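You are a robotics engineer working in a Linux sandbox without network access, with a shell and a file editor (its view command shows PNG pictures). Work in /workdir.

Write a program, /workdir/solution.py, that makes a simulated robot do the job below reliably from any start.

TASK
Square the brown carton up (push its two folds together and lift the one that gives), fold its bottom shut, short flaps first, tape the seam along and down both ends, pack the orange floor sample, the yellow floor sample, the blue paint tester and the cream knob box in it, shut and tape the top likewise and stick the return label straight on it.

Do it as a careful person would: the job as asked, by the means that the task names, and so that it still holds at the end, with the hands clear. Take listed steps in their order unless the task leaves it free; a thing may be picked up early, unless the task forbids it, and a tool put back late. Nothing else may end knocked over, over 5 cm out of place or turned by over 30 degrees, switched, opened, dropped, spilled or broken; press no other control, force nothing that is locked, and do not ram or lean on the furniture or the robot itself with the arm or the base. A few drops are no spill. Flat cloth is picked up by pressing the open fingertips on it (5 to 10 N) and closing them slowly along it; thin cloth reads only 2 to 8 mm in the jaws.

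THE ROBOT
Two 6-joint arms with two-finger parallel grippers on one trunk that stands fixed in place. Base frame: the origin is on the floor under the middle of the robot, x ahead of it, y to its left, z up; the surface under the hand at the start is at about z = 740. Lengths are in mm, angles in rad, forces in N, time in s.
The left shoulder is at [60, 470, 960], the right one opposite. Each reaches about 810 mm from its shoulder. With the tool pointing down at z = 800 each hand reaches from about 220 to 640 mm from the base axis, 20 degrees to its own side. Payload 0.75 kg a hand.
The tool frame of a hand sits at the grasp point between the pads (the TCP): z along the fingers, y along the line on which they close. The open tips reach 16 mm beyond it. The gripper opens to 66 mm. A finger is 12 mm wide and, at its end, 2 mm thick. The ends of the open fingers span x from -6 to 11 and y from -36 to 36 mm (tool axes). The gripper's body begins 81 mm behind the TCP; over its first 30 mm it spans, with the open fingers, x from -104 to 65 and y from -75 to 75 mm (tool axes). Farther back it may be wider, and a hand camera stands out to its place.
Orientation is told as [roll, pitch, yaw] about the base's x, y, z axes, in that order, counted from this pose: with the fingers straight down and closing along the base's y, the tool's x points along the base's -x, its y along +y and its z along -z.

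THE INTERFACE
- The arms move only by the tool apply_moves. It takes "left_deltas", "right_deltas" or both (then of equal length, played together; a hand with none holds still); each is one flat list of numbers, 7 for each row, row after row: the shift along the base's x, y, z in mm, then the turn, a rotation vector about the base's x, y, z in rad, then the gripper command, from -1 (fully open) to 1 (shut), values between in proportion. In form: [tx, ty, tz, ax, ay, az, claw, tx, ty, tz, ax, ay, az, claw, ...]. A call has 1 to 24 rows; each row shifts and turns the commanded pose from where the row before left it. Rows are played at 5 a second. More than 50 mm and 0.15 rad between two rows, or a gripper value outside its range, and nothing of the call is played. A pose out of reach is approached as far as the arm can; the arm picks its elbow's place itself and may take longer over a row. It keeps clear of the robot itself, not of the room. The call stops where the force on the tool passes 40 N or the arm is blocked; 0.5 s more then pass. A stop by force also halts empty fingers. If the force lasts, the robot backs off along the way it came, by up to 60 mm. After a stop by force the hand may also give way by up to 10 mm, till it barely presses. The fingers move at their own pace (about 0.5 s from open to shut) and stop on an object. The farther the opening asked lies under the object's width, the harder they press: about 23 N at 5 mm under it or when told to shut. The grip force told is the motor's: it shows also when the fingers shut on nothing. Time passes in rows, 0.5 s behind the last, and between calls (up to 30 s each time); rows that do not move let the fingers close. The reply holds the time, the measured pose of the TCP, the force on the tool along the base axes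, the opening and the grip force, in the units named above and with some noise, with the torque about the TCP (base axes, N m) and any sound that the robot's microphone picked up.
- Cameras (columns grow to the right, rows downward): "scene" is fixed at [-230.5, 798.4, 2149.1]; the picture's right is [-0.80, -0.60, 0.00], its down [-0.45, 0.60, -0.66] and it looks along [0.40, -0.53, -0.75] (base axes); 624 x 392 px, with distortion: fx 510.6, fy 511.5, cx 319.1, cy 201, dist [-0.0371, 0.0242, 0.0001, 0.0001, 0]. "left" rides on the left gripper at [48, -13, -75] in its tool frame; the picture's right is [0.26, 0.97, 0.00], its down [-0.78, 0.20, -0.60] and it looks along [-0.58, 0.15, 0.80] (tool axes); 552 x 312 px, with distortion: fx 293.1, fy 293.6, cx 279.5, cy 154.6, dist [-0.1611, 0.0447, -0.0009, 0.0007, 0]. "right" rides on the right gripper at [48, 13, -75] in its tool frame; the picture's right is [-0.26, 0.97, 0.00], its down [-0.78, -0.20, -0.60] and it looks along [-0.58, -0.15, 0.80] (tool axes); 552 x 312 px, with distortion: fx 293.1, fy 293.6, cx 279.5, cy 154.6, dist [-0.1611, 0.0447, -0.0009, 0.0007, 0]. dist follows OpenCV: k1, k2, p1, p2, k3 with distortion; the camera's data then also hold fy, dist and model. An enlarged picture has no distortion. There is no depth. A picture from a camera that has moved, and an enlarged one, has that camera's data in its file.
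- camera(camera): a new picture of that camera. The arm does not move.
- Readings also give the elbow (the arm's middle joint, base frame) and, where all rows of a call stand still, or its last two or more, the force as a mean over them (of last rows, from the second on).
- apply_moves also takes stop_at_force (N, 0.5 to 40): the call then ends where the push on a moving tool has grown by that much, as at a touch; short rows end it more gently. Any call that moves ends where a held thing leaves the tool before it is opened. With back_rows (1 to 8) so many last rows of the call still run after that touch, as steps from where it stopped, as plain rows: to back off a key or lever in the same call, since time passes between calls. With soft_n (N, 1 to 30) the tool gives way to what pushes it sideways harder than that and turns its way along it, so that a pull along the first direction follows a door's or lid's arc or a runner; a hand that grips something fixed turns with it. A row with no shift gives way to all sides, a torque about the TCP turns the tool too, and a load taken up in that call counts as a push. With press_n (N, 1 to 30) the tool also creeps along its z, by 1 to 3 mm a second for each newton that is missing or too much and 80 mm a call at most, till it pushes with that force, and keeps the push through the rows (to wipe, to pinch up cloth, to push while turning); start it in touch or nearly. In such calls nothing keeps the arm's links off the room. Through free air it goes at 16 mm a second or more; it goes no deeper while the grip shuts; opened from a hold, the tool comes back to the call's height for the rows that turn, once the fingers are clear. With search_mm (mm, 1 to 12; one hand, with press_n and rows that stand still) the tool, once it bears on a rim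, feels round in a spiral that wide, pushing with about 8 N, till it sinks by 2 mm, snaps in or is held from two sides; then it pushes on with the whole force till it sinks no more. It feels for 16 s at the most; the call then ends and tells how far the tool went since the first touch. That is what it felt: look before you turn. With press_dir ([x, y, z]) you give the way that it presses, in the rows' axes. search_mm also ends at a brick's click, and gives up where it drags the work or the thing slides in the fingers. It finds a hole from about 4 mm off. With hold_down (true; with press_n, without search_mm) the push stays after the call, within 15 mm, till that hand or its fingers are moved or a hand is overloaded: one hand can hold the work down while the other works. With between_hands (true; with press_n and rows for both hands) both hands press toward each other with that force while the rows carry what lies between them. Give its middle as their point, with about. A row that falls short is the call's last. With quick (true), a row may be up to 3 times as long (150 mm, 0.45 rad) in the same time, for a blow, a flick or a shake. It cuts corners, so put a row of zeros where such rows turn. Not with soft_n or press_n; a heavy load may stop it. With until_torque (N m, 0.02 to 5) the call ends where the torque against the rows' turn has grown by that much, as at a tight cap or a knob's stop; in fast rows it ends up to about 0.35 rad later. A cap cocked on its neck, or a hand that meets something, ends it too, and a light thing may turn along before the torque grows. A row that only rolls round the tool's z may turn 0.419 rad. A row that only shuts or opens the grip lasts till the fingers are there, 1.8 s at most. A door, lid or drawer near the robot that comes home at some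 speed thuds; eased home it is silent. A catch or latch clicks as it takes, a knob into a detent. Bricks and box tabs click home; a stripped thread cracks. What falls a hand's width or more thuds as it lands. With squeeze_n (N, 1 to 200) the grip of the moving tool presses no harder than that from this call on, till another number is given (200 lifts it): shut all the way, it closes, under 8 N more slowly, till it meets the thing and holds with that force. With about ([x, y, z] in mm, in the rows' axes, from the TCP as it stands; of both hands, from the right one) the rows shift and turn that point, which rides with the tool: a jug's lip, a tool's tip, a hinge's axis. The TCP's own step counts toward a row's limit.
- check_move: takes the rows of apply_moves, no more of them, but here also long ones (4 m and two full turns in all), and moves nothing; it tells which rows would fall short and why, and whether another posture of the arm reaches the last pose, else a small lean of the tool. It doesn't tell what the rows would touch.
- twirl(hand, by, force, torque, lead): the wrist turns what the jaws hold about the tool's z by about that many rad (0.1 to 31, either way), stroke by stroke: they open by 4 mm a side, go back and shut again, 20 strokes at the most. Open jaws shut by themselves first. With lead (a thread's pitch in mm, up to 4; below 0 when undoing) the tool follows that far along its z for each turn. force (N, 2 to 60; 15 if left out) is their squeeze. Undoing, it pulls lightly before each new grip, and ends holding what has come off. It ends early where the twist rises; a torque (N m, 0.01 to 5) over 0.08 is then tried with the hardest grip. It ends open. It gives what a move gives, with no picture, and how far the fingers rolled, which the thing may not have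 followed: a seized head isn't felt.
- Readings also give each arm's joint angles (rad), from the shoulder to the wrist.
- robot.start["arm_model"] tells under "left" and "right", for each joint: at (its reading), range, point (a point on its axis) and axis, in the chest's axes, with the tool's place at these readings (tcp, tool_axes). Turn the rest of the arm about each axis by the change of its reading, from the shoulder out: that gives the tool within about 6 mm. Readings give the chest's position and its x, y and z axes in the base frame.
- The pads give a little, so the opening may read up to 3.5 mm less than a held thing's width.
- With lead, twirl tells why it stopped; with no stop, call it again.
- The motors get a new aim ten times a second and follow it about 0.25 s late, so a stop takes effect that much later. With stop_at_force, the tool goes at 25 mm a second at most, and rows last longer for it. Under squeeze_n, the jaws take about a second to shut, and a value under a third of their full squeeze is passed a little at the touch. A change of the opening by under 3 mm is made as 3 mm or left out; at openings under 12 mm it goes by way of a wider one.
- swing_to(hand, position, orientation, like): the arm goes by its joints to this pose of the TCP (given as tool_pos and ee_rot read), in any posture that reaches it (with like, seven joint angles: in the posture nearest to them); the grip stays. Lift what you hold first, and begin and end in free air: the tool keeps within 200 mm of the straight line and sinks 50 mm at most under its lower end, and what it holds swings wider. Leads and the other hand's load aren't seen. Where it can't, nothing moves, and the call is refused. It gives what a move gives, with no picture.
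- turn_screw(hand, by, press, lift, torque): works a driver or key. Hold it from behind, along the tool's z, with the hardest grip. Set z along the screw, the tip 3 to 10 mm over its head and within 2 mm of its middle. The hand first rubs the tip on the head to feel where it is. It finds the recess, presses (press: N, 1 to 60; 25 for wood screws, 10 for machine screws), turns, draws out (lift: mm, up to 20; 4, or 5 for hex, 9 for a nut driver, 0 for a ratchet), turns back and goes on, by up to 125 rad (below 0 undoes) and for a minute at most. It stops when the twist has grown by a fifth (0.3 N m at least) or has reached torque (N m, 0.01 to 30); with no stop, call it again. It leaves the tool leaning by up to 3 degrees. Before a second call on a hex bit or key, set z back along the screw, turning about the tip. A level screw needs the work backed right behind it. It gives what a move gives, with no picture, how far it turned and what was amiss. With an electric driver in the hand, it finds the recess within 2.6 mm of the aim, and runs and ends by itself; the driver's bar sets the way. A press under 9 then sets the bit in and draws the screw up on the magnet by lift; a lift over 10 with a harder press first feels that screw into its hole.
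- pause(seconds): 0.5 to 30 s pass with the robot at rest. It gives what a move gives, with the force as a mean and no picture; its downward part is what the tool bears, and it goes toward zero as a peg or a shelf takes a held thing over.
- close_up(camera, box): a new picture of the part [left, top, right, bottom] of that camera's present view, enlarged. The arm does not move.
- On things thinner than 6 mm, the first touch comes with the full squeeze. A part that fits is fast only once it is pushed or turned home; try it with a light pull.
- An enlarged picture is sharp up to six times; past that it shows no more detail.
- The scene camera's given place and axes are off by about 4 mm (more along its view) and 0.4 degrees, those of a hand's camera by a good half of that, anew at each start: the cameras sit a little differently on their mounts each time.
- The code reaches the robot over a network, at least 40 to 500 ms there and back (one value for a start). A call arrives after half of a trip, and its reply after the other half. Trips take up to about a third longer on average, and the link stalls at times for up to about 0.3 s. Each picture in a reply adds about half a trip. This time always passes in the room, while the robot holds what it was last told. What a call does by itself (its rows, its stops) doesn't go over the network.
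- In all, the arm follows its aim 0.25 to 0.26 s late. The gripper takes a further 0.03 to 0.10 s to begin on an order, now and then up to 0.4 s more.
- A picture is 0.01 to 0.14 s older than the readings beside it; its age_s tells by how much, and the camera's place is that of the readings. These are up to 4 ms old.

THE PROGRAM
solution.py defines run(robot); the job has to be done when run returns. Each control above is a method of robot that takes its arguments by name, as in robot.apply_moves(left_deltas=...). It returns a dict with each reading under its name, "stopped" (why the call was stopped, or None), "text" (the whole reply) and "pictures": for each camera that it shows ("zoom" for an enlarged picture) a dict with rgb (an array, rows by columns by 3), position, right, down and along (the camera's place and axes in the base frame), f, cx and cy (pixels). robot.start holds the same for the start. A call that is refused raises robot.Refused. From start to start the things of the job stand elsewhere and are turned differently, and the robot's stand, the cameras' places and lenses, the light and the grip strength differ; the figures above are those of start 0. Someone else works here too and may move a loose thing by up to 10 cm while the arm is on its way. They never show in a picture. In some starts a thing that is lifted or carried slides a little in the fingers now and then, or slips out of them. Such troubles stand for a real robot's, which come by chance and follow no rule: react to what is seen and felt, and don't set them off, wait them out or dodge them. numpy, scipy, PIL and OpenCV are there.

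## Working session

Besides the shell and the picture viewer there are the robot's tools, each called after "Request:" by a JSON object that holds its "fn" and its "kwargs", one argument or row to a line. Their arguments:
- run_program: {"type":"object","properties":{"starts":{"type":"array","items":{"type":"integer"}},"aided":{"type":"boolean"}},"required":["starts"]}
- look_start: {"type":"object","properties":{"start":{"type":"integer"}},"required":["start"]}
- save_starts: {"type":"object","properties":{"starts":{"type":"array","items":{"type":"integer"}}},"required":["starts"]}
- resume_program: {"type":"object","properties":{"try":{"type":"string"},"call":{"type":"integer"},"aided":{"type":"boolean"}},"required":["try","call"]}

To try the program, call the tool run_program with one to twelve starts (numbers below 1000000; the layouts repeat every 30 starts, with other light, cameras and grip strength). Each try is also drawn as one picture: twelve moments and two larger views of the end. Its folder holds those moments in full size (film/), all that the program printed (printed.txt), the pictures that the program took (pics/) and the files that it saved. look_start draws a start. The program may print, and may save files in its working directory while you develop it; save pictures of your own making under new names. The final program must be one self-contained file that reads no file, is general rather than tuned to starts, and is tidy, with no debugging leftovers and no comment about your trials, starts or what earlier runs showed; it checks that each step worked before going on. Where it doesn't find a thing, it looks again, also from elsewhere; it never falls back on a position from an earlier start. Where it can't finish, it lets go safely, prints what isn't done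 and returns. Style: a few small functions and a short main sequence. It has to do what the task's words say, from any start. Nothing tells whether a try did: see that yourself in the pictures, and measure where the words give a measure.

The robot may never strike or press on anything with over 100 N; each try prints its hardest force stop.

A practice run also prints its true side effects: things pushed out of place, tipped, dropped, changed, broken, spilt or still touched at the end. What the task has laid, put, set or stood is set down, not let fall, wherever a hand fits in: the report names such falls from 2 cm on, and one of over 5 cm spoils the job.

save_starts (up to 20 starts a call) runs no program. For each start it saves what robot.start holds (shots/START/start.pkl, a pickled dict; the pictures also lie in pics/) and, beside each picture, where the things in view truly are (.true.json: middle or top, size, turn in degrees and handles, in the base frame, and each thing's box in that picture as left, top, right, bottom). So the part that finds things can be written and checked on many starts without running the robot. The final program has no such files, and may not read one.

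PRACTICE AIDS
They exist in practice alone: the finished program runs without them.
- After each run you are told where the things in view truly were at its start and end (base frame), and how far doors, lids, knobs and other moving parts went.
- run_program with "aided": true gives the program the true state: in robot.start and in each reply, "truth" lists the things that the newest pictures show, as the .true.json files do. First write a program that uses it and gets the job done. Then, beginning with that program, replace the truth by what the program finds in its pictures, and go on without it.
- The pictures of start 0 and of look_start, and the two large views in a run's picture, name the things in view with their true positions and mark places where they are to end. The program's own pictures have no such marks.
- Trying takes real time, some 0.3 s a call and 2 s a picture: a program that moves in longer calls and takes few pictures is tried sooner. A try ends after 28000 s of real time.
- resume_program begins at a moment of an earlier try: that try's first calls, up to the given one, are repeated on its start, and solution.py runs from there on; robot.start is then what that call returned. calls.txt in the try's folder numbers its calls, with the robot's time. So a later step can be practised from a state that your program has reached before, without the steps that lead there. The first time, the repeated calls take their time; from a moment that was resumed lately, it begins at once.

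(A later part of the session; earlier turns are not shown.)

```bash
cd /workdir; cat src/5_survey.py src/6_carton.py
```

```text
# ---------------------------------------------------------------- finding the things

BENCH = block([260, -560, 0], [790, 400, 75])


def rest(cell):
    for arm in cell.arms:
        cell.travel(arm, rest_pose(arm))


def step_aside(cell, points):
    """Parks the arms where they hide the fewest of these points from the scene camera."""
    for arm in cell.arms:
        poses = [tip_at([260, y * arm.side, z], lean(0, tilt))
                 for y, z, tilt in grid((380, 470, 600), (900, 1000, 1100), (10, 40, 70))]
        options = [(hidden(points, cell.scene.pose[:3, 3], arm.solids(q), 10).sum(), k)
                   for k, q in enumerate(posture(arm.hand, pose) for pose in poses)
                   if joint_room(q) > 8 and arm.clearance([q], cell.obstacles(arm)) > 30]
        cell.travel(arm, poses[min(options)[1]])


def find_flat_carton(cell):
    """Searches the whole bench, with the scene camera or else with the hands' cameras; gives the view used."""
    carton = cell.carton
    step_aside(cell, grid(range(280, 600, 40), range(-280, 200, 40), [TABLE]))
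    for arm in (None, *cell.arms):
        if arm:
            cell.travel(arm, next(cell.viewpoints(arm, [430, 0, TABLE], 420, 0.8)))
        view = cell.hand_view(arm) if arm else cell.scene_view(corners(cell.solids()))
        carton.values[:3] = 430, -60, 10
        carton.values = sweep([view], carton, Outline(carton.solids(), 25), 200, span(90, 4), 10, ())
        if locate([view], carton, 15, 6) > (0.6 if arm else 0.75):
            return
    raise Trouble("the flat carton was not found")


def varied_views(cell, arm, count):
    """Pictures of the flat carton from postures that differ as much as they can."""
    target = apply(cell.carton.pose(), [0, 40 * arm.side, 0])
    poses = list(cell.viewpoints(arm, target, 340))
    postures, chosen = np.array([posture(arm.hand, pose) for pose in poses]), [0]
    for _ in range(count - 1):
        chosen.append((np.abs(postures[:, None] - postures[chosen]) @ [2, 2, 2, 1, 1, 0.5]).min(1).argmax())
    views = []
    for k in sorted(chosen, key=lambda k: postures[k, 3] + 0.3 * postures[k, 5]):
        cell.travel(arm, poses[k])
        views.append(cell.hand_view(arm))
    cell.travel(arm, rest_pose(arm))
    return views


def calibrate(cell, views, things):
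    """Finds the joints' offsets and the cameras' errors with which all views agree on the things."""
    shapes = [thing.shape(thing.values[3:]) for thing in things]
    starts = np.cumsum([0] + [len(shape) for shape in shapes])

    def model(values):
        solids = [on_table(*place) @ shape for place, shape in zip(values[30:].reshape(-1, 3), shapes)]
        return [cell.camera_pose(view, values[:30].reshape(5, 6)) for view in views], np.concatenate(solids)

    prior = np.r_[np.zeros(30), np.ravel([thing.values[:3] for thing in things])]
    spread = np.array(2 * [1, 0.6, 0.6, 2.5, 2.5, 2.5] + 2 * [1.8, 1.8, 4, 0.25, 0.25, 0.25]
                      + [4, 4, 8, 0.4, 0.4, 0.4] + len(things) * [30, 30, 5])
    values = np.r_[cell.errors.ravel(), prior[30:]]
    solids = model(values)[1]
    outline = Outline(solids, 8, [start + k for start, thing in zip(starts, things) for k in thing.rounds])
    matches = [view.match(outline.on(solids), solids, 4) for view in views]
    for tolerance in (30, 10, 3, 1) if not cell.errors.any() else ():
        values = solve(views, matches, outline, model, values, prior, spread, tolerance)
    values, fit = refine(views, outline, model, values, prior, spread, (5, 4, 3, 2, 1.5))
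    cell.errors = values[:30].reshape(5, 6)
    for arm, offset in zip(cell.arms, cell.errors):
        arm.set_offset(offset)
    for thing, place in zip(things, values[30:].reshape(-1, 3)):
        thing.values[:3] = place
    return fit


def candidates(views, thing, others):
    """The few places on the bench where the views show most of a thing's colour, and little of it around."""
    xs, ys, mark = np.arange(250, 800, 7), np.arange(-620, 480, 7), thing.boxes[0]
    share = coloured(views, thing.colour, grid(xs, ys, [TABLE + mark[2, 3] + mark[2, 2]]), others)
    near, wide = (cv2.GaussianBlur(share.reshape(len(xs), -1), (0, 0), mark[1, 1] / k) for k in (10, 3.5))
    score = near - wide
    peaks = np.argwhere((score == cv2.dilate(score, np.ones((9, 9)))) & (score > 0.06))
    return [(xs[i], ys[j]) for i, j in sorted(peaks, key=lambda peak: -score[tuple(peak)])[:4]]


def likeness(views, thing, reach, turning, others):
    """Fits a thing to the three views that show it best, and tells how well its edges and its colour agree."""
    def top():
        return apply(thing.solids()[0], grid(span(0.7, 0.35), span(0.7, 0.35), [1]))

    points = np.r_[top(), corners(thing.solids())]
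    views = sorted(views, key=lambda view: -view.shows(points, others).mean()**3 * view.scale(points[0]))[:3]
    fit = locate(views, thing, reach, turning, others=others, step=4)
    return fit * min(1, 2.5 * coloured(views, thing.colour, top(), others).mean())


def find(views, thing, others):
    """Looks for a thing all over the bench; tells whether it is there."""
    best = 0, thing.values
    for x, y in candidates(views, thing, others):
        thing.values = np.array([x, y, 0.0])
        best = max(best, (likeness(views, thing, 20, thing.turning, others), thing.values), key=lambda entry: entry[0])
    thing.values = best[1]
    return best[0] > 0.7


def look(cell, arm, target, distance, attempt=0):
    """A picture of a point; each further attempt takes it from elsewhere."""
    poses = list(islice(cell.viewpoints(arm, target, distance), 12 * attempt + 1))
    if not poses:
        raise Trouble("there is nowhere to look from")
    cell.travel(arm, poses[-1])
    return cell.hand_view(arm)


def search(cell, thing, arms, views=()):
    """Finds a thing anywhere on the bench, with more and more pictures of where it was last seen and of the rest."""
    views, others = list(views), cell.solids([thing])
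    spots = [thing.values[:2]] * (thing in cell.things) + [(430, 270), (450, -400), (640, 150), (640, -200), (400, 0)]
    for attempt, (x, y) in enumerate([*spots, *spots]):
        if views and find(views, thing, others):
            return views
        arm = min(arms, key=lambda arm: -y * arm.side)
        if y * arm.side > -60:
            views.append(look(cell, arm, [x, y, TABLE + 20], 340, attempt // len(spots)))
    raise Trouble(f"the {thing.name} was not found")


def survey(cell):
    """Calibrates arms and cameras on the flat carton, then finds everything else."""
    carton, bench = cell.carton, Thing("bench", [BENCH])
    cell.things = [bench]
    for _ in range(3):
        find_flat_carton(cell)
        views = [cell.scene_view(corners(bench.solids()))]
        pictures = [view for arm in cell.arms for view in varied_views(cell, arm, 7)]
        views += [view for view in pictures if align(view, carton.solids()) > 0.6]
        if len(views) > 11 and calibrate(cell, views, [carton]) > 0.85:
            break
        cell.errors[:] = 0
    else:
        raise Trouble("the cameras could not be calibrated")
    views += [look(cell, arm, [x, y * arm.side, TABLE], 380) for arm in cell.arms for x, y in ((640, 180), (450, 340))]
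    found = [carton]
    for thing in make_things():
        cell.things = found + [bench] * 0
        views = search(cell, thing, cell.arms, views)
        found.append(thing)
    cell.things = found
    cell.label, cell.gun, *cell.goods = found[1:]
    cell.wall = min(cell.wall, cell.gun.values[1] - 180)
    calibrate(cell, views, found)


def watch_carton(cell, arms, joints, reach=30, turning=12):
    """Fits the carton, with these ranges of its joints, to fresh pictures; tells whether it fits them."""
    carton, views = cell.carton, []
    expected = carton.values
    for attempt in range(2):
        middle = apply(carton.pose(), [0, 0, carton.height(expected[3]) + 40 * bool(carton.pitch)])
        views += [look(cell, arm, middle, 420, attempt) for arm in arms]
        if attempt:
            views.append(cell.scene_view(corners(carton.solids())))
        if locate(views, carton, reach * (1 + 2 * attempt), turning * (1 + attempt), joints, cell.solids([carton])) > 0.75:
            return True
        carton.values = expected
    return False


# ---------------------------------------------------------------- squaring and turning the carton

WALL, NEAR, RIGHT_FLAP, FAR, LEFT_FLAP = range(3, 8)


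def blend(start, end, share):
    return stepped(start, share * step_between(start, end))


def pressing(arm, point, tilt=32):
    """Shut fingers on a point, reaching from the shoulder, with their gripping edge down."""
    way = point - shoulder(arm.hand)
    return tip_at(point, lean(np.degrees(np.arctan2(way[1], way[0])), tilt))


def slide(cell, place):
    """Drags the carton, flat or shut, to a place under two pressing hands."""
    carton, end = cell.carton, on_table(*place)
    start = carton.pose()
    spot = [-55, 70, 110] if carton.pitch else [-60, 130, 11]
    way = [blend(start, end, share) for share in np.linspace(0, 1, 6)]
    paths = {arm: [pressing(arm, apply(pose, spot * np.array([1, arm.side, 1]))) for pose in way] for arm in cell.arms}
    for arm, path in paths.items():
        arm.opening = 0
        cell.travel(arm, shift(z=40) @ path[0])
    cell.settle({arm: shift(z=8) @ path[0] for arm, path in paths.items()}, step=15)
    cell.move({arm: path[:1] for arm, path in paths.items()}, push={arm: [0, 0, -8] for arm in paths}, step=5, free=False)
    drag = {arm: (path[-1] - path[0])[:3, 3] for arm, path in paths.items()}
    cell.move({arm: path[1:] for arm, path in paths.items()}, step=10, free=False, wait=2,
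              push={arm: 3 * way / (np.linalg.norm(way) + 5) + [0, 0, -8] for arm, way in drag.items()})
    cell.move({arm: [arm.goal] for arm in paths}, push={arm: [0, 0, -3] for arm in paths}, free=False)
    carton.values[:3] = place
    cell.move({arm: [shift(z=50) @ arm.goal] for arm in paths}, push={arm: [0, 0, 0] for arm in paths}, step=15)


def front_frame(carton):
    """On the table under the middle of the wall on which the carton lies."""
    return carton.pose() @ shift(y=80 * sincos(carton.values[WALL])[1])


def hook_pose(front, x, z):
    return front @ tip_at([x, -80, z], lean(-8, 36, 90), -33)


def pin_pose(front, x=-116, y=-80, z=5):
    return front @ tip_at([x, y, z], lean(-8, 45, 90))


def pinch_pose(front, flap, wall):
    """On the raised flap of the upper long wall, when the walls stand at an angle."""
    (rise, run), (sin, cos) = sincos(flap), sincos(wall)
    return front @ tip_at([-50.5 - 45 * run, -75 - 160 * cos, 4.5 + 160 * sin + 45 * rise],
                          lean(0, 90 - flap) @ turn("x", -25) @ turn("z", 90))


def raise_flap(cell, height):
    """One hand holds the flat carton down; a finger of the other slips under its upper flap and bends that up."""
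    left, right = cell.arms
    front = front_frame(cell.carton)
    hold = front @ tip_at([25, -80, 12], lean(80, 35))
    right.opening, left.opening = 40, OPEN
    cell.travel(right, shift(z=50) @ hold)
    cell.travel(left, hook_pose(front, -146, 70))
    cell.settle({right: shift(z=10) @ hold, left: hook_pose(front, -146, 20)}, step=15)
    cell.go(right, hold, push=[0, 0, -14], step=4, free=False)
    cell.settle({left: hook_pose(front, -143, height + 2)}, step=6)
    cell.go(left, hook_pose(front, -143, height), hook_pose(front, -118, height), hook_pose(front, -118, 20), step=4, free=False)
    arc = [hook_pose(front, -50.5 - 66 * cos, 12 + 66 * sin) for sin, cos in map(sincos, range(10, 106, 5))]
    cell.go(left, *arc, step=8, free=False, wait=5)
    cell.go(left, *arc[:2:-1], step=12)
    cell.go(left, hook_pose(front, -140, 45), hook_pose(front, -146, 70), step=15)
    cell.go(right, shift(z=70) @ hold, push=[0, 0, 0], step=15)


def lift_wall(cell):
    """Lifts the upper wall by its raised flap, past square, so that it springs back to square."""
    left, right = cell.arms
    front, flap, wall = front_frame(cell.carton), -cell.carton.values[FAR], cell.carton.values[WALL]
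    left.opening, right.opening = 0, 40
    cell.travel(left, pin_pose(front, -135, z=45))
    cell.settle({left: pin_pose(front, z=14)}, step=12)
    cell.go(left, pin_pose(front), push=[0, 0, -10], step=4, free=False)
    cell.travel(right, pinch_pose(front, flap, wall) @ shift(z=-50))
    cell.settle({right: pinch_pose(front, flap, wall)}, step=12)
    cell.grip({right: 0})
    cell.go(right, *[pinch_pose(front, flap, angle) for angle in np.linspace(wall, 120, 13)], step=10, free=False)
    cell.go(left, pin_pose(front, -128, z=17), push=[0, 0, 0], step=8)
    cell.go(left, pin_pose(front, -130, -20, 19), pin_pose(front, -130, 180, 35), pin_pose(front, -130, 250, 155))
    cell.go(right, pinch_pose(front, flap, 130), shift(z=-6) @ pinch_pose(front, flap, 141), step=6, free=False)
    cell.take(cell.robot.pause(seconds=8))
    cell.go(right, pinch_pose(front, flap, 125), pinch_pose(front, flap, 105), step=8, free=False)
    cell.grip({right: 50})
    cell.go(right, right.goal @ shift(z=-80), step=15)
    cell.carton.values[:2], cell.carton.values[WALL] = front[:2, 3], 90


def stand_up(cell, place):
    """Takes the lying carton by its short flaps and stands it up, open end upward."""
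    carton = cell.carton
    start, end = carton.pose() @ shift(z=83), on_table(*place)
    carton.pitch = 90
    end, carton.pitch = end @ shift(z=carton.height()), 0

    def pinch(arm, share, back=0):
        middle = shift(z=48 * abs(np.sin(np.pi * share))**0.6) @ blend(start, end, share) @ turn("y", 90 * share)
        return (middle @ shift(-47, 111.5 * arm.side) @ turn("z", -arm.side * (3 + share * (9 + 3 * arm.side)))
                @ shift(-54 - back, 0, 22 + 0.2 * back * (1 - share)) @ lean(0, 76))

    for arm in cell.arms:
        arm.opening = 44
        cell.travel(arm, shift(z=20) @ pinch(arm, 0, 60))
    cell.move({arm: [pinch(arm, 0, 50)] for arm in cell.arms})
    cell.settle({arm: pinch(arm, 0) for arm in cell.arms}, step=15)
    cell.grip({arm: 0 for arm in cell.arms})
    cell.move({arm: [pinch(arm, share) for share in np.linspace(0, 1, 13)] for arm in cell.arms}, step=12, free=False)
    cell.move({arm: [shift(z=-6) @ pinch(arm, 1)] for arm in cell.arms}, step=2, free=False)
    cell.grip({arm: 44 for arm in cell.arms})
    carton.values[:3], carton.pitch = place, 90
    cell.move({arm: [pinch(arm, 1, 55) @ turn("y", -20)] for arm in cell.arms}, step=20)


def lay_down(cell, place):
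    """Squeezes the standing carton by its short walls and tips it away, so that its lower end faces the robot."""
    carton = cell.carton
    start, end = carton.pose(), on_table(*place)

    def middle(share):
        sin, cos = sincos(90 * share)
        return blend(start, end, share) @ shift(z=83 * sin + 131 * cos + 8 * (0 < share < 1)) @ turn("y", 90 * share)

    def squeeze(arm, share, off=0, back=0):
        return (middle(share) @ shift(-60, arm.side * (113 + off), -12) @ turn("y", np.interp(share, (0, 0.35), (-50, -25)) - 90 * share)
                @ shift(z=back) @ tip_at([0, 0, 0], lean(-90 * arm.side, 42, -90 * arm.side), 33 * arm.side))

    shares = np.linspace(0, 1, 10)
    for arm in cell.arms:
        arm.opening, arm.contact = OPEN, TIP + [0, 33 * arm.side, 0]
        cell.travel(arm, squeeze(arm, 0, 20, 60))
    cell.settle({arm: squeeze(arm, 0, 14) for arm in cell.arms}, step=20)
    cell.move({arm: [squeeze(arm, 0)] for arm in cell.arms}, step=4, free=False)
    cell.move({arm: [squeeze(arm, share) for share in (0, 0, *shares)] for arm in cell.arms}, step=10, free=False,
              push={arm: [-7 * arm.side * middle(share)[:3, 1] for share in (0, 0, *shares)] for arm in cell.arms})
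    cell.move({arm: [shift(z=-5) @ squeeze(arm, 1)] for arm in cell.arms}, step=3, free=False)
    carton.values, carton.pitch, carton.sealed = np.r_[place, 180 - carton.values[WALL], 0, 0, 0, 0], 0, True
    cell.move({arm: [squeeze(arm, 1, 5), squeeze(arm, 1, 20), shift(z=90) @ squeeze(arm, 1, 20)] for arm in cell.arms},
              push={arm: [0, 0, 0] for arm in cell.arms}, step=15)
    for arm in cell.arms:
        arm.contact = TIP


# ---------------------------------------------------------------- folding an end shut

def rim_frame(carton, place=None):
    """Between the hinges of the standing carton's upper short flaps."""
    return carton.pose(place) @ shift(z=carton.height() + 47)


def resting_on(point, normal, attitude):
    """Tool pose that rests the nearest corner of a fingertip on a surface."""
    reach = (grid((-6, 6), (-1, 1), [0]) @ attitude[:3, :3].T @ normal).min()
    return tip_at(point - reach * normal, attitude)


def fold_short_flaps(cell):
    """Both hands bend the short flaps well past shut, so that they spring back to shut."""
    rim, angles = rim_frame(cell.carton), range(0, 161, 10)

    def outward(arm, angle):
        sin, cos = sincos(angle)
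        return np.array([0, arm.side * cos, sin])

    def finger(arm, angle, radius=None, off=0):
        (sin, cos), radius = sincos(angle), radius or np.interp(angle, (60, 150), (48, 36))
        point = [0, arm.side * (110 - radius * sin), radius * cos] + (3 + off) * outward(arm, angle)
        attitude = lean(-90 * arm.side, np.interp(angle, (0, 90, 130), (42, 28, 21)), -90 * arm.side)
        return rim @ resting_on(point, outward(arm, angle), attitude) @ shift(y=34 * arm.side)

    for arm in cell.arms:
        arm.opening, arm.contact = OPEN, TIP - [0, 34 * arm.side, 0]
        cell.travel(arm, finger(arm, 0, 105, 45))
    cell.move({arm: [finger(arm, 0, 48, 30), finger(arm, 0, 48, 12)] for arm in cell.arms})
    cell.move({arm: [finger(arm, angle) for angle in angles] for arm in cell.arms}, step=6, free=False, wait=10,
              push={arm: [-np.interp(angle, (0, 50, 100, 160), (2, 3.5, 4.5, 7)) * rim[:3, :3] @ outward(arm, angle)
                          for angle in angles] for arm in cell.arms})
    cell.move({arm: [finger(arm, angle) for angle in (140, 120, 100, 80, 55)] for arm in cell.arms},
              push={arm: [0, 0, 0] for arm in cell.arms}, step=10)
    cell.carton.values[[RIGHT_FLAP, LEFT_FLAP]] = 90
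    cell.move({arm: [finger(arm, 55, 45, 80)] for arm in cell.arms})
    for arm in cell.arms:
        arm.contact = TIP


def long_flap(rim, side, angle):
    """The hinge frame of the near (side 1) or the far (side -1) flap, with z along the flap."""
    return rim @ shift(-80 * side, 0, 3.5) @ turn("y", side * angle)


def corner_pose(rim, arm, angle, back=0):
    """The left hand on the near flap's left corner, or the right hand on the far flap's right one."""
    return (long_flap(rim, arm.side, angle) @ shift(-1.5 * arm.side, 84 * arm.side, 60)
            @ lean(-90 * arm.side, 55, 90 - 90 * arm.side) @ shift(z=-back))


def holding_pose(rim, angle, off=0):
    """A finger of the left hand on the near flap; at 90 degrees the other one lies on the far flap."""
    point = apply(long_flap(rim, 1, angle), [-3 - off, 45, np.interp(angle, (40, 90), (52, 47))])
    attitude = pose_of([0, 0, 0], rim[:3, :3]) @ lean(-90, 45)
    return tip_at(point, attitude, -33) @ shift(-np.interp(angle, (20, 90), (0, 6)))


def fold_long_flaps(cell, place):
    """Carries the carton to a place by its long flaps and folds them; the left hand stays, holding both shut."""
    (left, right), carton = cell.arms, cell.carton
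    start, rim = rim_frame(carton), rim_frame(carton, place)
    angles = {left: (carton.values[NEAR], 66), right: (carton.values[FAR], 40)}
    paths = {arm: [corner_pose(shift(z=6 * abs(np.sin(np.pi * share))**0.5) @ blend(start, rim, share), arm,
                               np.interp(share, (0, 1), angles[arm])) for share in np.linspace(0, 1, 10)] for arm in cell.arms}
    for arm, path in paths.items():
        arm.opening = 50
        cell.travel(arm, path[0] @ shift(z=-70))
    cell.settle({arm: path[0] for arm, path in paths.items()}, step=15)
    cell.grip({left: 0, right: 0})
    cell.move(paths, step=8, free=False, wait=10)
    carton.values[:3], carton.values[[NEAR, FAR]] = place, 90
    cell.move({left: [corner_pose(rim, left, angle) for angle in (52, 42, 34)],
               right: [corner_pose(rim, right, angle) for angle in (46, 58, 70)]}, step=8, free=False)
    cell.grip({left: 24})
    cell.go(left, corner_pose(rim, left, 34, 60))
    left.opening, left.contact = OPEN, TIP - [0, 33, 0]
    cell.go(left, shift(z=60) @ left.goal, shift(z=70) @ holding_pose(rim, 10, 6), holding_pose(rim, 10, 6))
    part = 20, 30, 40, 50, 58
    cell.go(left, *[holding_pose(rim, angle) for angle in part], step=6, free=False,
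            push=[rim[:3, :3] @ [np.interp(angle, (20, 50), (0, 1.5)), 0, np.interp(angle, (20, 60), (0, -2))] for angle in part])
    left.contact, right.opening = TIP, 28
    cell.go(right, corner_pose(rim, right, 65), wait=3, free=False)
    cell.go(right, shift(*rim[:3, :3] @ [0, -65, 15]) @ right.goal, step=12)
    cell.go(left, *[holding_pose(rim, angle) for angle in (70, 80, 90)], step=5, free=False,
            push=[[0, 0, -6], [0, 0, -9], [0, 0, -14]])
```

```bash
cd /workdir; cat steps.py
```

```text
from dev import *
SG={'left':1,'right':-1}
def rot(T): return pose_of([0,0,0],T[:3,:3])
def sc(p): return np.sin(np.radians(p)),np.cos(np.radians(p))
def both(f): return {h:f(h) for h in HANDS}
def standing(a):
    a.cam('scene'); c=a.T['brown carton']; up=c['centre'][2]<830; return shift(*c['centre'][:2],840.5 if up else 918)@turn('z',c['yaw']+90)@shift(-81.5 if up else 81.5)
def stand_up(a,C0,end):
    d=step_between(C0,end); yaw0=np.degrees(np.arctan2(C0[1,0],C0[0,0])); yaw1=np.degrees(np.arctan2(end[1,0],end[0,0]))
    def Cs(s): return shift(*(C0[:3,3]+s*d[:3]))@shift(z=48*np.sin(np.pi*s)**0.6)@turn('z',yaw0+s*(yaw1-yaw0))@turn('y',90*s)
    def H(h,s,d=0): return Cs(s)@shift(-47,SG[h]*111.5)@turn('z',-SG[h]*(3+s*(12 if h=='left' else 6)))@shift(-54-d,0,22*(1-s*0)+d*0.2*(1-s))@lean(0,76)
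    a.opening={'left':44,'right':44}
    S=np.linspace(0,1,13)
    a.travel({h:[shift(z=170)@H(h,0,70)]+[H(h,s) for s in S] for h in HANDS})
    a.move({h:[shift(z=30)@H(h,0,70),H(h,0,55),H(h,0)] for h in HANDS}); a.move({h:[H(h,0)] for h in HANDS})
    a.opening={'left':0,'right':0}; a.move({h:[H(h,0)] for h in HANDS},wait=3,free=False); a.show('pinch',*HANDS)
    a.move({h:[H(h,s) for s in S[1:]] for h in HANDS},step=12,free=False)
    a.move({h:[shift(z=-6)@H(h,1)] for h in HANDS},step=2,free=False); a.show('down',*HANDS)
    a.opening={'left':44,'right':44}; a.move({h:[a.goal[h]] for h in HANDS},wait=3,free=False)
    a.move({h:[H(h,1,55)@turn('y',-20)] for h in HANDS},step=20); a.show('free',*HANDS)
def fold_short(a,B,top=160,holds=(2,)):
    def N(h,p): s,c=sc(p); return np.array([0,SG[h]*c,s])
    def P(h,p,r=None,off=0):
        s,c=sc(p); n=N(h,p); r=r or np.interp(p,(60,150),(48,36))
        return B@touch(np.array([0,SG[h]*(110-r*s),r*c])+n*(3+off),n,lean(-90*SG[h],np.interp(p,(0,90,130),(42,28,21)),-90*SG[h]),1)@shift(y=SG[h]*34)
    A=list(range(0,top-4,10))+[top]; a.opening={'left':66,'right':66}
    for h in HANDS: a.contact[h]=np.array([2,-SG[h]*34,16.])
    a.travel({h:[P(h,0,115,50)]+[P(h,p) for p in A] for h in HANDS})
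    a.move({h:[P(h,0,48,30),P(h,0,48,12)] for h in HANDS}); a.show('near',*HANDS)
    for part in (A[:5],A[5:10],A[10:]):
        a.move({h:[P(h,p) for p in part] for h in HANDS},push={h:[-B[:3,:3]@N(h,p)*np.interp(p,(0,50,100,160),(2,3.5,4.5,7)) for p in part] for h in HANDS},step=6,free=False); a.show(part[-1],*HANDS)
    down={h:a.force[h] for h in HANDS}
    for i,t in enumerate(holds):
        if i: a.move({h:[P(h,p) for p in (80,100,120,top)] for h in HANDS},push=down,step=6,free=False)
        while t>0: a.reading=a.robot.pause(seconds=min(t,30)); t-=30
        a.cam('scene'); a.show('held',*HANDS)
        a.move({h:[P(h,p) for p in (140,120,100,80,55) if p<top] for h in HANDS},push={h:[0,0,0] for h in HANDS},step=10); a.show('free %d'%holds[i],*HANDS)
    a.move({h:[P(h,55,45,80)] for h in HANDS})
    for h in HANDS: a.contact[h]=np.array([2,0,16.])
SIDE={'left':-1,'right':1}
def flap(B,side,p): return B@shift(side*80,0,3.5)@turn('y',-side*p)
def corner(B,h,p,d=0): return flap(B,SIDE[h],p)@shift(SIDE[h]*1.5,SG[h]*84,60)@lean(-90*SG[h],55,90-90*SG[h])@shift(z=-d)
def crease_long(a,B0,B1,start):
    L,R=HANDS; a.opening={h:50 for h in HANDS}; A=np.linspace(0,1,10); end={L:66,R:40}
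    path={h:[corner(shift(z=6*np.sin(np.pi*s)**.5)@stepped(B0,s*step_between(B0,B1)),h,start[h]+s*(end[h]-start[h])) for s in A] for h in HANDS}
    a.travel({h:[path[h][0]@shift(z=-80)]+path[h] for h in HANDS})
    a.move({h:path[h][:1] for h in HANDS},step=15); a.move({h:path[h][:1] for h in HANDS}); a.show('near',*HANDS)
    a.opening={h:0 for h in HANDS}; a.move({h:[a.goal[h]] for h in HANDS},wait=3,free=False); a.show('pinch',*HANDS)
    a.move({h:path[h][1:] for h in HANDS},step=8,free=False,wait=10); a.show('near in',*HANDS)
    a.move({L:[corner(B1,L,p) for p in (52,42,34)],R:[corner(B1,R,p) for p in (46,58,70)]},step=8,free=False); a.show('far in',*HANDS)
    a.grip(L,24); a.go(L,corner(B1,L,34,60)); a.show('L off',L,R)
def shut_long(a,B,B1):
    L,R=HANDS
    def PL(p,off=0): return tip_at(apply(flap(B,-1,p),[-3-off,45,np.interp(p,(40,90),(52,47))]),rot(B)@lean(-90,45),-33)@shift(-np.interp(p,(20,90),(0,6)))
    a.opening[L]=66; a.contact[L]=np.array([2,-33,16.])
    a.go(L,shift(z=60)@a.goal[L],shift(z=70)@PL(10,6),PL(10,6)); a.show('L near',L,R)
    part=(20,30,40,50,58); a.go(L,*[PL(p) for p in part],push=[B[:3,:3]@[np.interp(p,(20,50),(0,1.5)),0,-np.interp(p,(20,60),(0,2))] for p in part],step=6,free=False); a.show(part[-1],L,R)
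    a.contact[L]=np.array([2,0,16.]); a.opening[R]=28
    a.go(R,corner(B1,R,65),wait=3,free=False); a.show('R open',L,R); a.go(R,shift(*B[:3,:3]@[0,-65,15])@corner(B1,R,65),step=12); a.show('R off',L,R)
    a.go(L,PL(70),PL(80),PL(90),push=[[0,0,-6],[0,0,-9],[0,0,-14]],step=5,free=False); a.show('held',L,R)
G0=pose_of([0,0,0],np.array([[0,0,-1],[0,-1,0],[-1,0,0.]]).T)
ROLLER=np.array([141,-50,0.])
def gun_at(B,y,z,b,x=0): return B@shift(x,y,z)@turn('x',-b)@G0@shift(*-ROLLER)
def gun_in_hand(a,tag=''):
    """tool pose in the gun frame from truth"""
    for c in('scene','left','right'):
        a.T.pop('red tape gun',0); a.cam(c)
        if 'red tape gun' in a.T: break
    else: print(tag,'gun unseen'); return
    g=a.T['red tape gun']; I=inverse(a.pose('right')); c,h=apply(I,[g['centre'],g['handles'][0]]); d=c-h
    droop=np.degrees(np.arctan2(d[2],d[0])); Rg=inverse(lean(0,droop,180)); G=shift(*c)@Rg
    print(tag,'gun droop %.0f'%droop,'tcp in gun',inverse(G)[:3,3],'dy %.0f'%d[1],'roller',apply(a.pose('right')@G,ROLLER))
    return inverse(G)
def take_gun(a,G,B):
    R='right'; a.opening[R]=55
    P=next(p for k in(0,3,-3,6,-6,9,-9,12,-12,15,-15) for p in [G@shift(-60,-17,6)@lean(k,0,180)] if abs(postures(R,p)[0][5])<165)
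    a.go(R,shift(0,-60,60)@a.goal[R]); a.travel({R:[shift(z=220)@P,P]}); a.settle(R,shift(z=60)@P); a.settle(R,P,step=10); a.grip(R,0); a.show('gun',R)
    a.load[R]=(3,np.array([60,-15,35.]))
    a.go(R,shift(z=100)@P,step=12); a.go(R,shift(z=370)@P,step=25); H=gun_in_hand(a,'up')
    a.travel({R:[gun_at(B,-220,20,0)@H]},step=20)
    return gun_in_hand(a,'hang')
RC,CY,CZ=16.,109.,2.5
Q=RC*np.pi/2
def track(s):
    """roller centre (y,z) and outward normal at arc length s from the seam's middle"""
    k=np.sign(s) or 1; t=np.clip((abs(s)-CY)/RC,0,np.pi/2); n=np.array([k*np.sin(t),np.cos(t)])
    return np.array([k*min(abs(s),CY),CZ-max(abs(s)-CY-Q,0)])+RC*n,n
def along(yz):
    S=np.arange(-220,220,0.5); d=[np.linalg.norm(track(s)[0]-yz) for s in S]; s=S[np.argmin(d)]; p,n=track(s); return s,(yz-p)@n
def heard(a): return ' '.join(l for l in a.reading['text'].split('\n') if 'heard' in l)
def roll(a,B,H,S,beta,press,st):
    R='right'
    for s in S:
        p,n=track(s); t=np.array([n[1],-n[0]]); F=st['pull']*t-press(s)*n
        a.go(R,gun_at(B,*p,beta(s),st['x'])@H,push=B[:3,:3]@[0,*F],step=5,free=False)
        m=apply(inverse(B)@a.pose(R)@inverse(H),ROLLER); sm,off=along(m[1:])
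        st['pull']=np.clip(st['pull']+0.2*(s-sm),-2,12); st['x']=np.clip(st['x']-0.4*m[0],-20,20)
        print('s %.0f at %.0f off %.0f x %.0f pull %.1f'%(s,sm,off,m[0],st['pull']),'F',(B[:3,:3].T@a.reading['right_force']).round(),'w',a.width(R),a.st().replace('lbf:93','').replace('rbf:93',''),heard(a))
def true_roller(a,B,H):
    for c in('right','scene','left'):
        a.T.pop('red tape gun',0); a.cam(c)
        if 'red tape gun' in a.T: break
    g=a.T['red tape gun']; c=np.array(g['centre']); d=c-g['handles'][0]; d/=np.linalg.norm(d); z=(a.pose('right')@inverse(H))[:3,2]; z=z-d*(z@d); z/=np.linalg.norm(z)
    G=pose_of(c,np.column_stack([d,np.cross(z,d),z]))@turn('z',-10.45); G=inverse(B)@G
    return 'true %s beta %.0f'%(apply(G,ROLLER),np.degrees(np.arctan2(-G[1,0],-G[2,0])))
def tell(a,B,H,tag):
    print(tag,'read',apply(inverse(B)@a.pose('right')@inverse(H),ROLLER),'F',(B[:3,:3].T@a.reading['right_force']).round(),'w',a.width('right'),heard(a),true_roller(a,B,H),a.st().replace('lbf:93','').replace('rbf:93',''))
def runner(a,B,H):
    R='right'; a.contact[R]=apply(inverse(H),ROLLER)
    def run(*rows,**k):
        a.go(R,*[gun_at(B,y,z,b)@H for y,z,b,_,_ in rows],push=[B[:3,:3]@[0,fy,fz] for *_,fy,fz in rows],step=6,free=False,**k); tell(a,B,H,rows[-1][:3])
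    return run
def tape(a,B,H):
    L,R=HANDS; run=runner(a,B,H)
    a.settle(R,gun_at(B,-155,-46,-45)@H)
    run((-125,-46,-45,0,0),(-125,-46,-45,8,0),wait=3)
    run((-125,0,-45,7,0)); run((-125,14,-45,3,1),(-121,28,-35,0,2),(-100,32,-10,0,1),(-100,18.5,-5,0,-7))
    run((15,18.5,0,1,-7))
    hold=B@tip_at([55,65,6.5],lean(-150,42))
    a.go(L,shift(z=25)@a.goal[L],push=[0,0,0],step=8); a.opening[L]=0; a.go(L,B@tip_at([75,115,50],lean(-150,42)))
    run((85,18.5,10,1,-7)); a.go(L,shift(z=25)@hold); a.go(L,hold,push=[0,0,-12],step=5,free=False); a.show('hold',L)
    run((115,18.5,20,2,-5)); run((135,18,35,2,-1),(145,10,45,1,0),(140,-5,45,0,0)); run((125,-5,48,-7,0)); run((125,-48,55,-7,-1))
    return run
def put_gun(a,G):
    R='right'; H=a.mem['H']; droop=np.degrees(np.arctan2(H[0,2],-H[2,2]))
    P=next(p for k in(0,3,-3,6,-6,9,-9,12,-12,15,-15) for p in [G@shift(*H[:3,3])@lean(k,0,180)] if abs(postures(R,p)[0][5])<165)
    a.travel({R:[shift(z=370)@P]},step=20); r=153-H[0,3]; d=-P[:3,0]*-1
    a.go(R,*[shift(*(d*r*(1-np.cos(t))))@shift(z=r*np.sin(t))@P for t in np.radians([droop+8,droop])],step=20)
    a.load[R]=(0,np.zeros(3))
    a.go(R,*[shift(*(d*r*(1-np.cos(t))))@shift(z=r*np.sin(t))@P for t in np.radians([25,15,8,0])],step=10,free=False); a.show('gun down',R)
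    a.grip(R,50); a.go(R,shift(z=120)@P); a.cam('right'); print(a.T['red tape gun'])
def look(a,h,target,att,dist=230):
    p,Rc=lib.CAM[h]; d=lib.unit(Rc@[0,-0.25,1]); T=att.copy(); T[:3,3]=np.array(target)-att[:3,:3]@(p+dist*d); return T
def lay_down(a,B,end):
    """B: standing frame; end: centre frame when lying"""
    C0=B@shift(z=-47); d=end[:3,3]-C0[:3,3]; yaw0=np.degrees(np.arctan2(C0[1,0],C0[0,0])); yaw1=np.degrees(np.arctan2(end[1,0],end[0,0]))
    def Cs(s):
        t=np.pi/2*s; p=C0[:3,3]+s*d; p[2]=740+83*np.sin(t)+131*np.cos(t)+(0 if s in(0,1) else 8)
        return shift(*p)@turn('z',yaw0+s*(yaw1-yaw0))@turn('y',90*s)
    def H(h,s,off=0,back=0): return Cs(s)@shift(-60,SG[h]*(113+off),-12)@turn('y',np.interp(s,(0,0.35),(-50,-25))-90*s)@shift(z=back)@tip_at([0,0,0],lean(-90*SG[h],42,-90*SG[h]),SG[h]*33)
    S=np.linspace(0,1,10); a.opening={h:66 for h in HANDS}
    a.travel({h:[H(h,0,20,90)] for h in HANDS}); a.move({h:[H(h,0,14,30),H(h,0,14)] for h in HANDS}); a.show('near',*HANDS)
    def F(h,s): return Cs(s)[:3,:3]@[0,-SG[h]*7,0]
    for h in HANDS: a.contact[h]=np.array([2,SG[h]*33,16.])
    a.move({h:[H(h,0)] for h in HANDS},step=4,free=False); a.move({h:[H(h,0)] for h in HANDS},push={h:F(h,0) for h in HANDS},free=False,wait=2)
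    for part in (S[:1],S[1:4],S[4:7],S[7:]):
        a.move({h:[H(h,s) for s in part] for h in HANDS},push={h:[F(h,s) for s in part] for h in HANDS},step=10,free=False); a.show(part[-1],*HANDS); a.cam('scene')
    a.move({h:[shift(z=-5)@H(h,1)] for h in HANDS},step=3,free=False)
    a.move({h:[H(h,1,5),H(h,1,20),shift(z=90)@H(h,1,20)] for h in HANDS},push={h:[0,0,0] for h in HANDS},step=15); a.show('free',*HANDS)
    for h in HANDS: a.contact[h]=np.array([2,0,16.])
def lying(a,flipped):
    a.cam('scene'); c=a.T['brown carton']; return shift(*c['centre'][:2],823)@turn('z',(c['yaw']+180)%180-90)
SIZE={'orange floor sample':(100,50,20),'yellow floor sample':(120,48,20),'blue paint tester':(54,54,41),'cream knob box':(70,45,38)}
def pick(a,h,name,squeeze=10):
    t=a.T[name]; l,w,hh=SIZE[name]; I=shift(*t['centre'][:2],740)@turn('z',t['yaw'])
    C=[tip_at(apply(I,[0,0,max(hh-16,4)]),lean(az,al)) for al in(12,20,28) for az in (range(-90,91,30) if l==w else (t['yaw'],t['yaw']+180))]
    P=max(C,key=lambda P:min(joint_room(postures(h,P)[0]),12)); a.opening[h]=66
    a.travel({h:[shift(z=210)@P]}); a.settle(h,shift(z=45)@P); a.settle(h,P,step=10); a.grip(h,0,squeeze_n=squeeze); a.show('got '+name,h)
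    held=inverse(a.pose(h))@I; a.go(h,shift(z=240)@P); a.reading=a.robot.pause(seconds=1); a.show('up',h)
    return held
def stow(a,h,B,name,held,tilts,floor=0):
    l,w,hh=SIZE[name]; corners=apply(held,[[x*l/2,y*w/2,0] for x in(-1,1) for y in(-1,1)]); mid=apply(held,[0,0,0]); s=np.sign(tilts[0])
    def at(x,tilt,z=None,clear=0):
        A=turn('y',-tilt)@lean(-90,12); rail=apply(A,[-5,0,-93])
        return B@shift(x-rail[0],-apply(A,mid)[1],83.5+z-rail[2] if z is not None else -94+floor+clear-apply(A,corners)[:,2].min())@A
    way=[at(x*s,20*s,z) for z,x in((170,-35),(85,-35),(55,10),(32,10),(5,-7),(-22,-7))]; end=[at(0,t,clear=6) for t in tilts]
    way=[p for p in way if p[2,3]>end[0][2,3]+5]
    a.travel({h:way[:1]}); a.settle(h,way[0]); a.go(h,*way[1:4],step=12,free=False); a.show('entering',h); a.go(h,*way[4:],*end,step=8,free=False); a.show('in',h)
    a.cam('scene'); print(a.T[name]['centre'])
    a.grip(h,w+8); a.go(h,shift(z=30)@end[-1],step=8,free=False); a.go(h,at(0,tilts[-1]*0.7,60),at(0,0,150),step=15); a.show('out',h); a.cam(h)
    for n in SIZE:
        if n in a.T and abs(a.T[n]['centre'][1]-B[1,3])<110: print('  ',n,apply(inverse(B),a.T[n]['centre']),a.T[n]['yaw'],a.T[n]['tilt'])
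def slide(a,B0,B1):
    def H(h,B,off=0,z=-35): return B@touch([0,SG[h]*(113+off),z],[0,SG[h],0],lean(-90*SG[h],35),34)
    a.opening={h:66 for h in HANDS}
    a.travel({h:[H(h,B0,30,110)] for h in HANDS}); a.move({h:[H(h,B0,15),H(h,B0,3)] for h in HANDS},step=15)
    way=[stepped(B0,s*step_between(B0,B1)) for s in np.linspace(0,1,6)]
    a.move({h:[H(h,B) for B in way] for h in HANDS},push={h:[B[:3,:3]@[0,-SG[h]*6,0] for B in way] for h in HANDS},step=10,free=False); a.show('slid',*HANDS)
    a.move({h:[H(h,B1,8),H(h,B1,25),H(h,B1,40,130)] for h in HANDS},push={h:[0,0,0] for h in HANDS},step=15)
def lab(a,tag):
    a.T.pop('return label',0)
    for c in ('right','scene'):
        a.cam(c)
    t=a.T.get('return label',{}); print(tag,'tip',a.tip('right'),'F',a.reading['right_force'],'w',a.width('right'),heard(a),{k:v for k,v in t.items() if k not in('name','box')})
```

```bash
cd /workdir; cat build.py harness.py fake2.py tmp/off.py tmp/t9.py tmp/t8.py tmp/sv.py tmp/v.sh tmp/e1.py
```

```text
"""build.py [final]: src/*.py -> prog.py, and solution.py (with the practice harness unless final)"""
import glob,sys
text=''.join(open(f).read() for f in sorted(glob.glob('/workdir/src/*.py')))
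open('/workdir/prog.py','w').write(text)
if 'final' in sys.argv: open('/workdir/solution.py','w').write(text)
elif len(sys.argv)>1: open('/workdir/solution.py','w').write(text+'\n\n'+open('/workdir/harness.py').read()+'\n'+open(sys.argv[1]).read())
# ================================================================ practice harness (not part of the final program)
import pickle, os, glob, sys, time, traceback
np.set_printoptions(precision=1, suppress=True, linewidth=200)


class Spy:
    def __init__(s, robot):
        s.robot, s.start, s.T, s.calls, s.t = robot, robot.start, {}, 0, robot.start['time_s']
        s.Refused = robot.Refused; s.note(robot.start)

    def note(s, r):
        s.now = {t['name']: t for t in r.get('truth', [])}; s.T.update(s.now); s.t = r.get('time_s', s.t); return r

    def __getattr__(s, name):
        def call(**k):
            s.calls += 1; r = s.note(getattr(s.robot, name)(**k))
            if r.get('stopped') and 'as much as was asked' not in r['stopped']: print('!! call %d t%.0f' % (s.calls, s.t), r['stopped'][:150])
            return r
        return call
"""offline stand-in: plays rows on the kinematic model"""
import sys; sys.path.insert(0,'/workdir')
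from prog import *
import pickle,glob,json
np.set_printoptions(precision=1,suppress=True,linewidth=200)
def truth(k):
    T={}
    for f in glob.glob(f'/workdir/shots/{k}/pics/*.true.json'): T.update({t['name']:t for t in json.load(open(f))['things']})
    return T
class Fake:
    Refused=Exception
    def __init__(s,k):
        s.start=pickle.load(open(f'/workdir/shots/{k}/start.pkl','rb')); s.q={h:Arm(h,s.start).joints() for h in HANDS}; s.w={h:66. for h in HANDS}; s.t=0; s.n=0; s.watch=None
    def read(s):
        r={'time_s':s.t,'stopped':None,'text':''}
        for h in HANDS:
            T=links(h,s.q[h])[2]; q=np.radians(s.q[h]*([-1,1,1,-1,1,-1] if h=='left' else 1))
            r.update({h+'_tool_pos':T[:3,3],h+'_ee_rot':Rotation.from_matrix((T@turn('y',180))[:3,:3]).as_euler('xyz'),h+'_joint angles':np.insert(q,2,0),h+'_gripper_width':s.w[h],h+'_force':np.zeros(3)})
        return r
    def apply_moves(s,**k):
        s.n+=1; rows={h:np.reshape(k[h+'_deltas'],(-1,7)) for h in HANDS if h+'_deltas' in k}
        for i in range(len(next(iter(rows.values())))):
            for h in rows:
                r=rows[h][i]; assert np.linalg.norm(r[:3])<=50 and np.linalg.norm(r[3:6])<=0.15,(h,r)
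                s.q[h]=posture(h,stepped(links(h,s.q[h])[2],r[:6])); s.w[h]=33*(1-r[6])
            s.t+=0.2
            if s.watch: s.watch(rows)
        s.t+=0.7
        return s.read()
    def pause(s,seconds): s.t+=seconds; return s.read()
"""offline world from the truth, with a watcher of joint room and clearance"""
from t8 import *
import prog
GUNS={5:(420,-330,-5),14:(502,-318,5),18:(470,-480,0),25:(452,-318,5),27:(560,-370,0),29:(480,-360,0)}
def world(k):
    r=Fake(k); cell=Cell(r); T=truth(k); T.setdefault('red tape gun',{'centre':GUNS.get(k,(0,0,0))[:2],'yaw':GUNS.get(k,(0,0,0))[2]}); T.setdefault('blue paint tester',{'centre':(560,260),'yaw':0})
    cell.things=[cell.carton]+make_things(); cell.label,cell.gun,*cell.goods=cell.things[1:]
    for th in cell.things: th.values[:3]=tv(T,th)
    cell.wall=min(cell.wall,cell.gun.values[1]-180); cell.worst={}; cell.but=[cell.carton]
    def watch(rows):
        for a in cell.arms:
            if a.hand not in rows: continue
            q=r.q[a.hand]; o=cell.right if a is cell.left else cell.left; j=np.r_[q-JOINT_LOW,JOINT_HIGH-q,q[2]-CRANK-12,q[4]-4]
            V={'q%d'%[0,1,2,3,4,5,0,1,2,3,4,5,2,4][j.argmin()]:j.min(),'plat':a.clearance([q],cell.fixtures()[:1],r.w[a.hand])[0],'wall':a.clearance([q],cell.fixtures()[1:2],r.w[a.hand])[0],'arm':a.clearance([q],o.solids(r.q[o.hand],r.w[o.hand]),r.w[a.hand])[0]}
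            for th in cell.things:
                if th not in cell.but: V[th.name[:5]]=a.clearance([q],th.solids(),r.w[a.hand])[0]
            for n,v in V.items(): n=a.hand[0].upper()+n; cell.worst[n]=min(cell.worst.get(n,99),v)
    r.watch=watch; return r,cell
def report(cell,tag,lim=15):
    w={n:round(v) for n,v in cell.worst.items() if v<(5 if n[1]=='q' else lim)}; cell.worst={}
    return ' %s%s'%(tag,str(w).replace("'","").replace(': ','=')) if w else ''
from off import *
for k in [int(a) for a in sys.argv[1:]] or range(30):
    r,cell=world(k); c=cell.carton; cell.things=cell.things[:3]; out=''; rest(cell); cell.worst={}
    def S(tag,f,*a):
        global out
        try: f(cell,*a); rest(cell)
        except Trouble as e: out+=' [%s %s]'%(tag,e)
        out+=report(cell,tag)
    S('slide',slide,(445,-10,0)); S('hook',raise_flap,4); c.values[FAR]=-38; S('lift',lift_wall); S('up',stand_up,(395,-50,0)); S('short',fold_short_flaps); S('long',fold_long_flaps,(404,-84,42))
    S('lay',lay_down,(467,-40,0)); S('up2',stand_up,(385,40,0)); S('short2',fold_short_flaps); S('long2',fold_long_flaps,(404,-84,42)); S('slide2',slide,(400,10,15))
    print(k,out,r.n,round(r.t))
from sv import *
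import prog,time
prog.VERBOSE=len(sys.argv)>1
NAMES={'label':'return label','tape gun':'red tape gun','orange sample':'orange floor sample','yellow sample':'yellow floor sample','knob box':'cream knob box','paint tester':'blue paint tester'}
def tv(T,th):
    if th.name=='carton': t=T['brown carton']; return np.r_[apply(on_table(*t['centre'][:2],t['yaw']),[80,0,0])[:2],t['yaw']+90]
    t=T[NAMES[th.name]]; P=on_table(*t['centre'][:2],t['yaw']+90*(th.name=='label'))@(shift(38,10) if 'gun' in th.name else np.eye(4)); return np.r_[P[:2,3],yaw_of(P)]
def err(T,th): e=th.values[:3]-tv(T,th); e[2]=(e[2]+90)%180-90 if th.turning else 0; return e
if __name__=='__main__':
  for run in sys.argv[1:] or ('076_start31','076_start32','076_start41','076_start53'):
    V,M,T,c=load(run); k=int(run[-2:])%30; cell=Cell(Fake(k)); cell.carton.values=c; cell.things=[cell.carton]; t0=time.time()
    cell.scene.pose=V[0].told
    for v,a in zip(V+M,[None]+[cell.left]*7+[cell.right]*7+[None]+[cell.left]*2+[cell.right]*5): v.arm=a
    print(run,'fit %.2f'%calibrate(cell,V,cell.things),err(T,cell.carton),cell.errors[:2].ravel()); VV=V+M[:5]
    for v in VV: v.pose=cell.camera_pose(v,cell.errors)
    for th in make_things():
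        ok=find(VV,th,cell.solids()); cell.things.append(th)
        print(th.name[:6],int(ok),err(T,th),end=' ')
    print('\n fit %.2f'%calibrate(cell,VV,cell.things),cell.errors[:2].ravel(),'%.0fs'%(time.time()-t0)); print(*[err(T,th) for th in cell.things])
import sys; sys.path.insert(0,'/workdir')
from fake2 import *
def view_of(d):
    v=View.__new__(View); v.__dict__.update(d)
    tone=cv2.GaussianBlur(np.log(v.rgb.astype(np.float32)+25),(0,0),0.7); v.slopes=np.dstack([cv2.Sobel(tone,-1,1,0),cv2.Sobel(tone,-1,0,1)])/8; return v
def load(run):
    a,b,T,c=pickle.load(open(glob.glob(f'/workdir/runs/{run}/survey.pkl')[0],'rb')); return [view_of(d) for d in a],[view_of(d) for d in b],T,c
def draw(v,solids,rounds=(),zoom=1,others=()):
    im=cv2.resize(v.rgb[:,:,::-1],None,fx=zoom,fy=zoom,interpolation=cv2.INTER_CUBIC); P=Outline(solids,5,rounds).on(solids)[0]; P=P[v.shows(P,np.array([*solids,*others]))]
    for u in v.project(P): cv2.circle(im,tuple(int(round(x)) for x in (u+.5)*zoom-.5),1,(0,255,0),-1)
    return im
def sheet(ims,cols,w=552,h=312):
    out=[]
    for im in ims:
        s=min(w/im.shape[1],h/im.shape[0]); im=cv2.resize(im,None,fx=s,fy=s,interpolation=cv2.INTER_AREA) if s!=1 else im; c=np.zeros((h,w,3),np.uint8); c[:im.shape[0],:im.shape[1]]=im[:h,:w]; out.append(c)
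    while len(out)%cols: out.append(out[0]*0)
    cv2.imwrite('/workdir/tmp/a.png',np.vstack([np.hstack(out[i:i+cols]) for i in range(0,len(out),cols)]))
#!/bin/bash
# v.sh run cols width pattern...  -> tmp/a.png
d=$(ls -d /workdir/runs/$1*); c=$2; w=$3; shift 3; f=""
for p in "$@"; do f="$f $(ls $d/$p)"; done
python3 /workdir/tmp/sheet.py /workdir/tmp/a.png $c $w $f
def run(robot):
    robot=Spy(robot); cell=Cell(robot); t0=time.time()
    cell.things=[Thing('bench',[BENCH])]; find_flat_carton(cell); scene=cell.scene_view(corners(cell.carton.solids())); locate([scene],cell.carton,10,3)
    t=robot.T['brown carton']; tr=np.r_[apply(on_table(*t['centre'][:2],t['yaw']),[80,0,0])[:2],t['yaw']+90]
    print('scene err',cell.carton.values[:3]-tr,scene.rgb.shape)
    hv=[varied_views(cell,arm,7) for arm in cell.arms]
    views=calibrate(cell,scene,hv)
    print('calib err',cell.carton.values[:3]-tr,len(views),[(a.offset,a.camera_error) for a in cell.arms],'t',robot.t,robot.calls,'real %.0f'%(time.time()-t0))
    more=[cell.scene_view(corners(cell.solids()))]
    for arm,targets in((cell.left,([450,250,740],[620,120,740])),(cell.right,([450,-400,740],[640,-200,740]))):
        for p in targets:
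            cell.travel(arm,next(cell.viewpoints(arm,p,380))); more.append(cell.hand_view(arm))
        if arm is cell.right:
            g=robot.T['red tape gun']
            for p in list(cell.viewpoints(arm,g['centre'],300))[::25][:3]:
                cell.travel(arm,p); more.append(cell.hand_view(arm))
        cell.travel(arm,rest_pose(arm))
    for v in views+more: v.__dict__.pop('slopes')
    pickle.dump(([v.__dict__ for v in views],[v.__dict__ for v in more],robot.T,cell.carton.values),open('survey.pkl','wb'))
```

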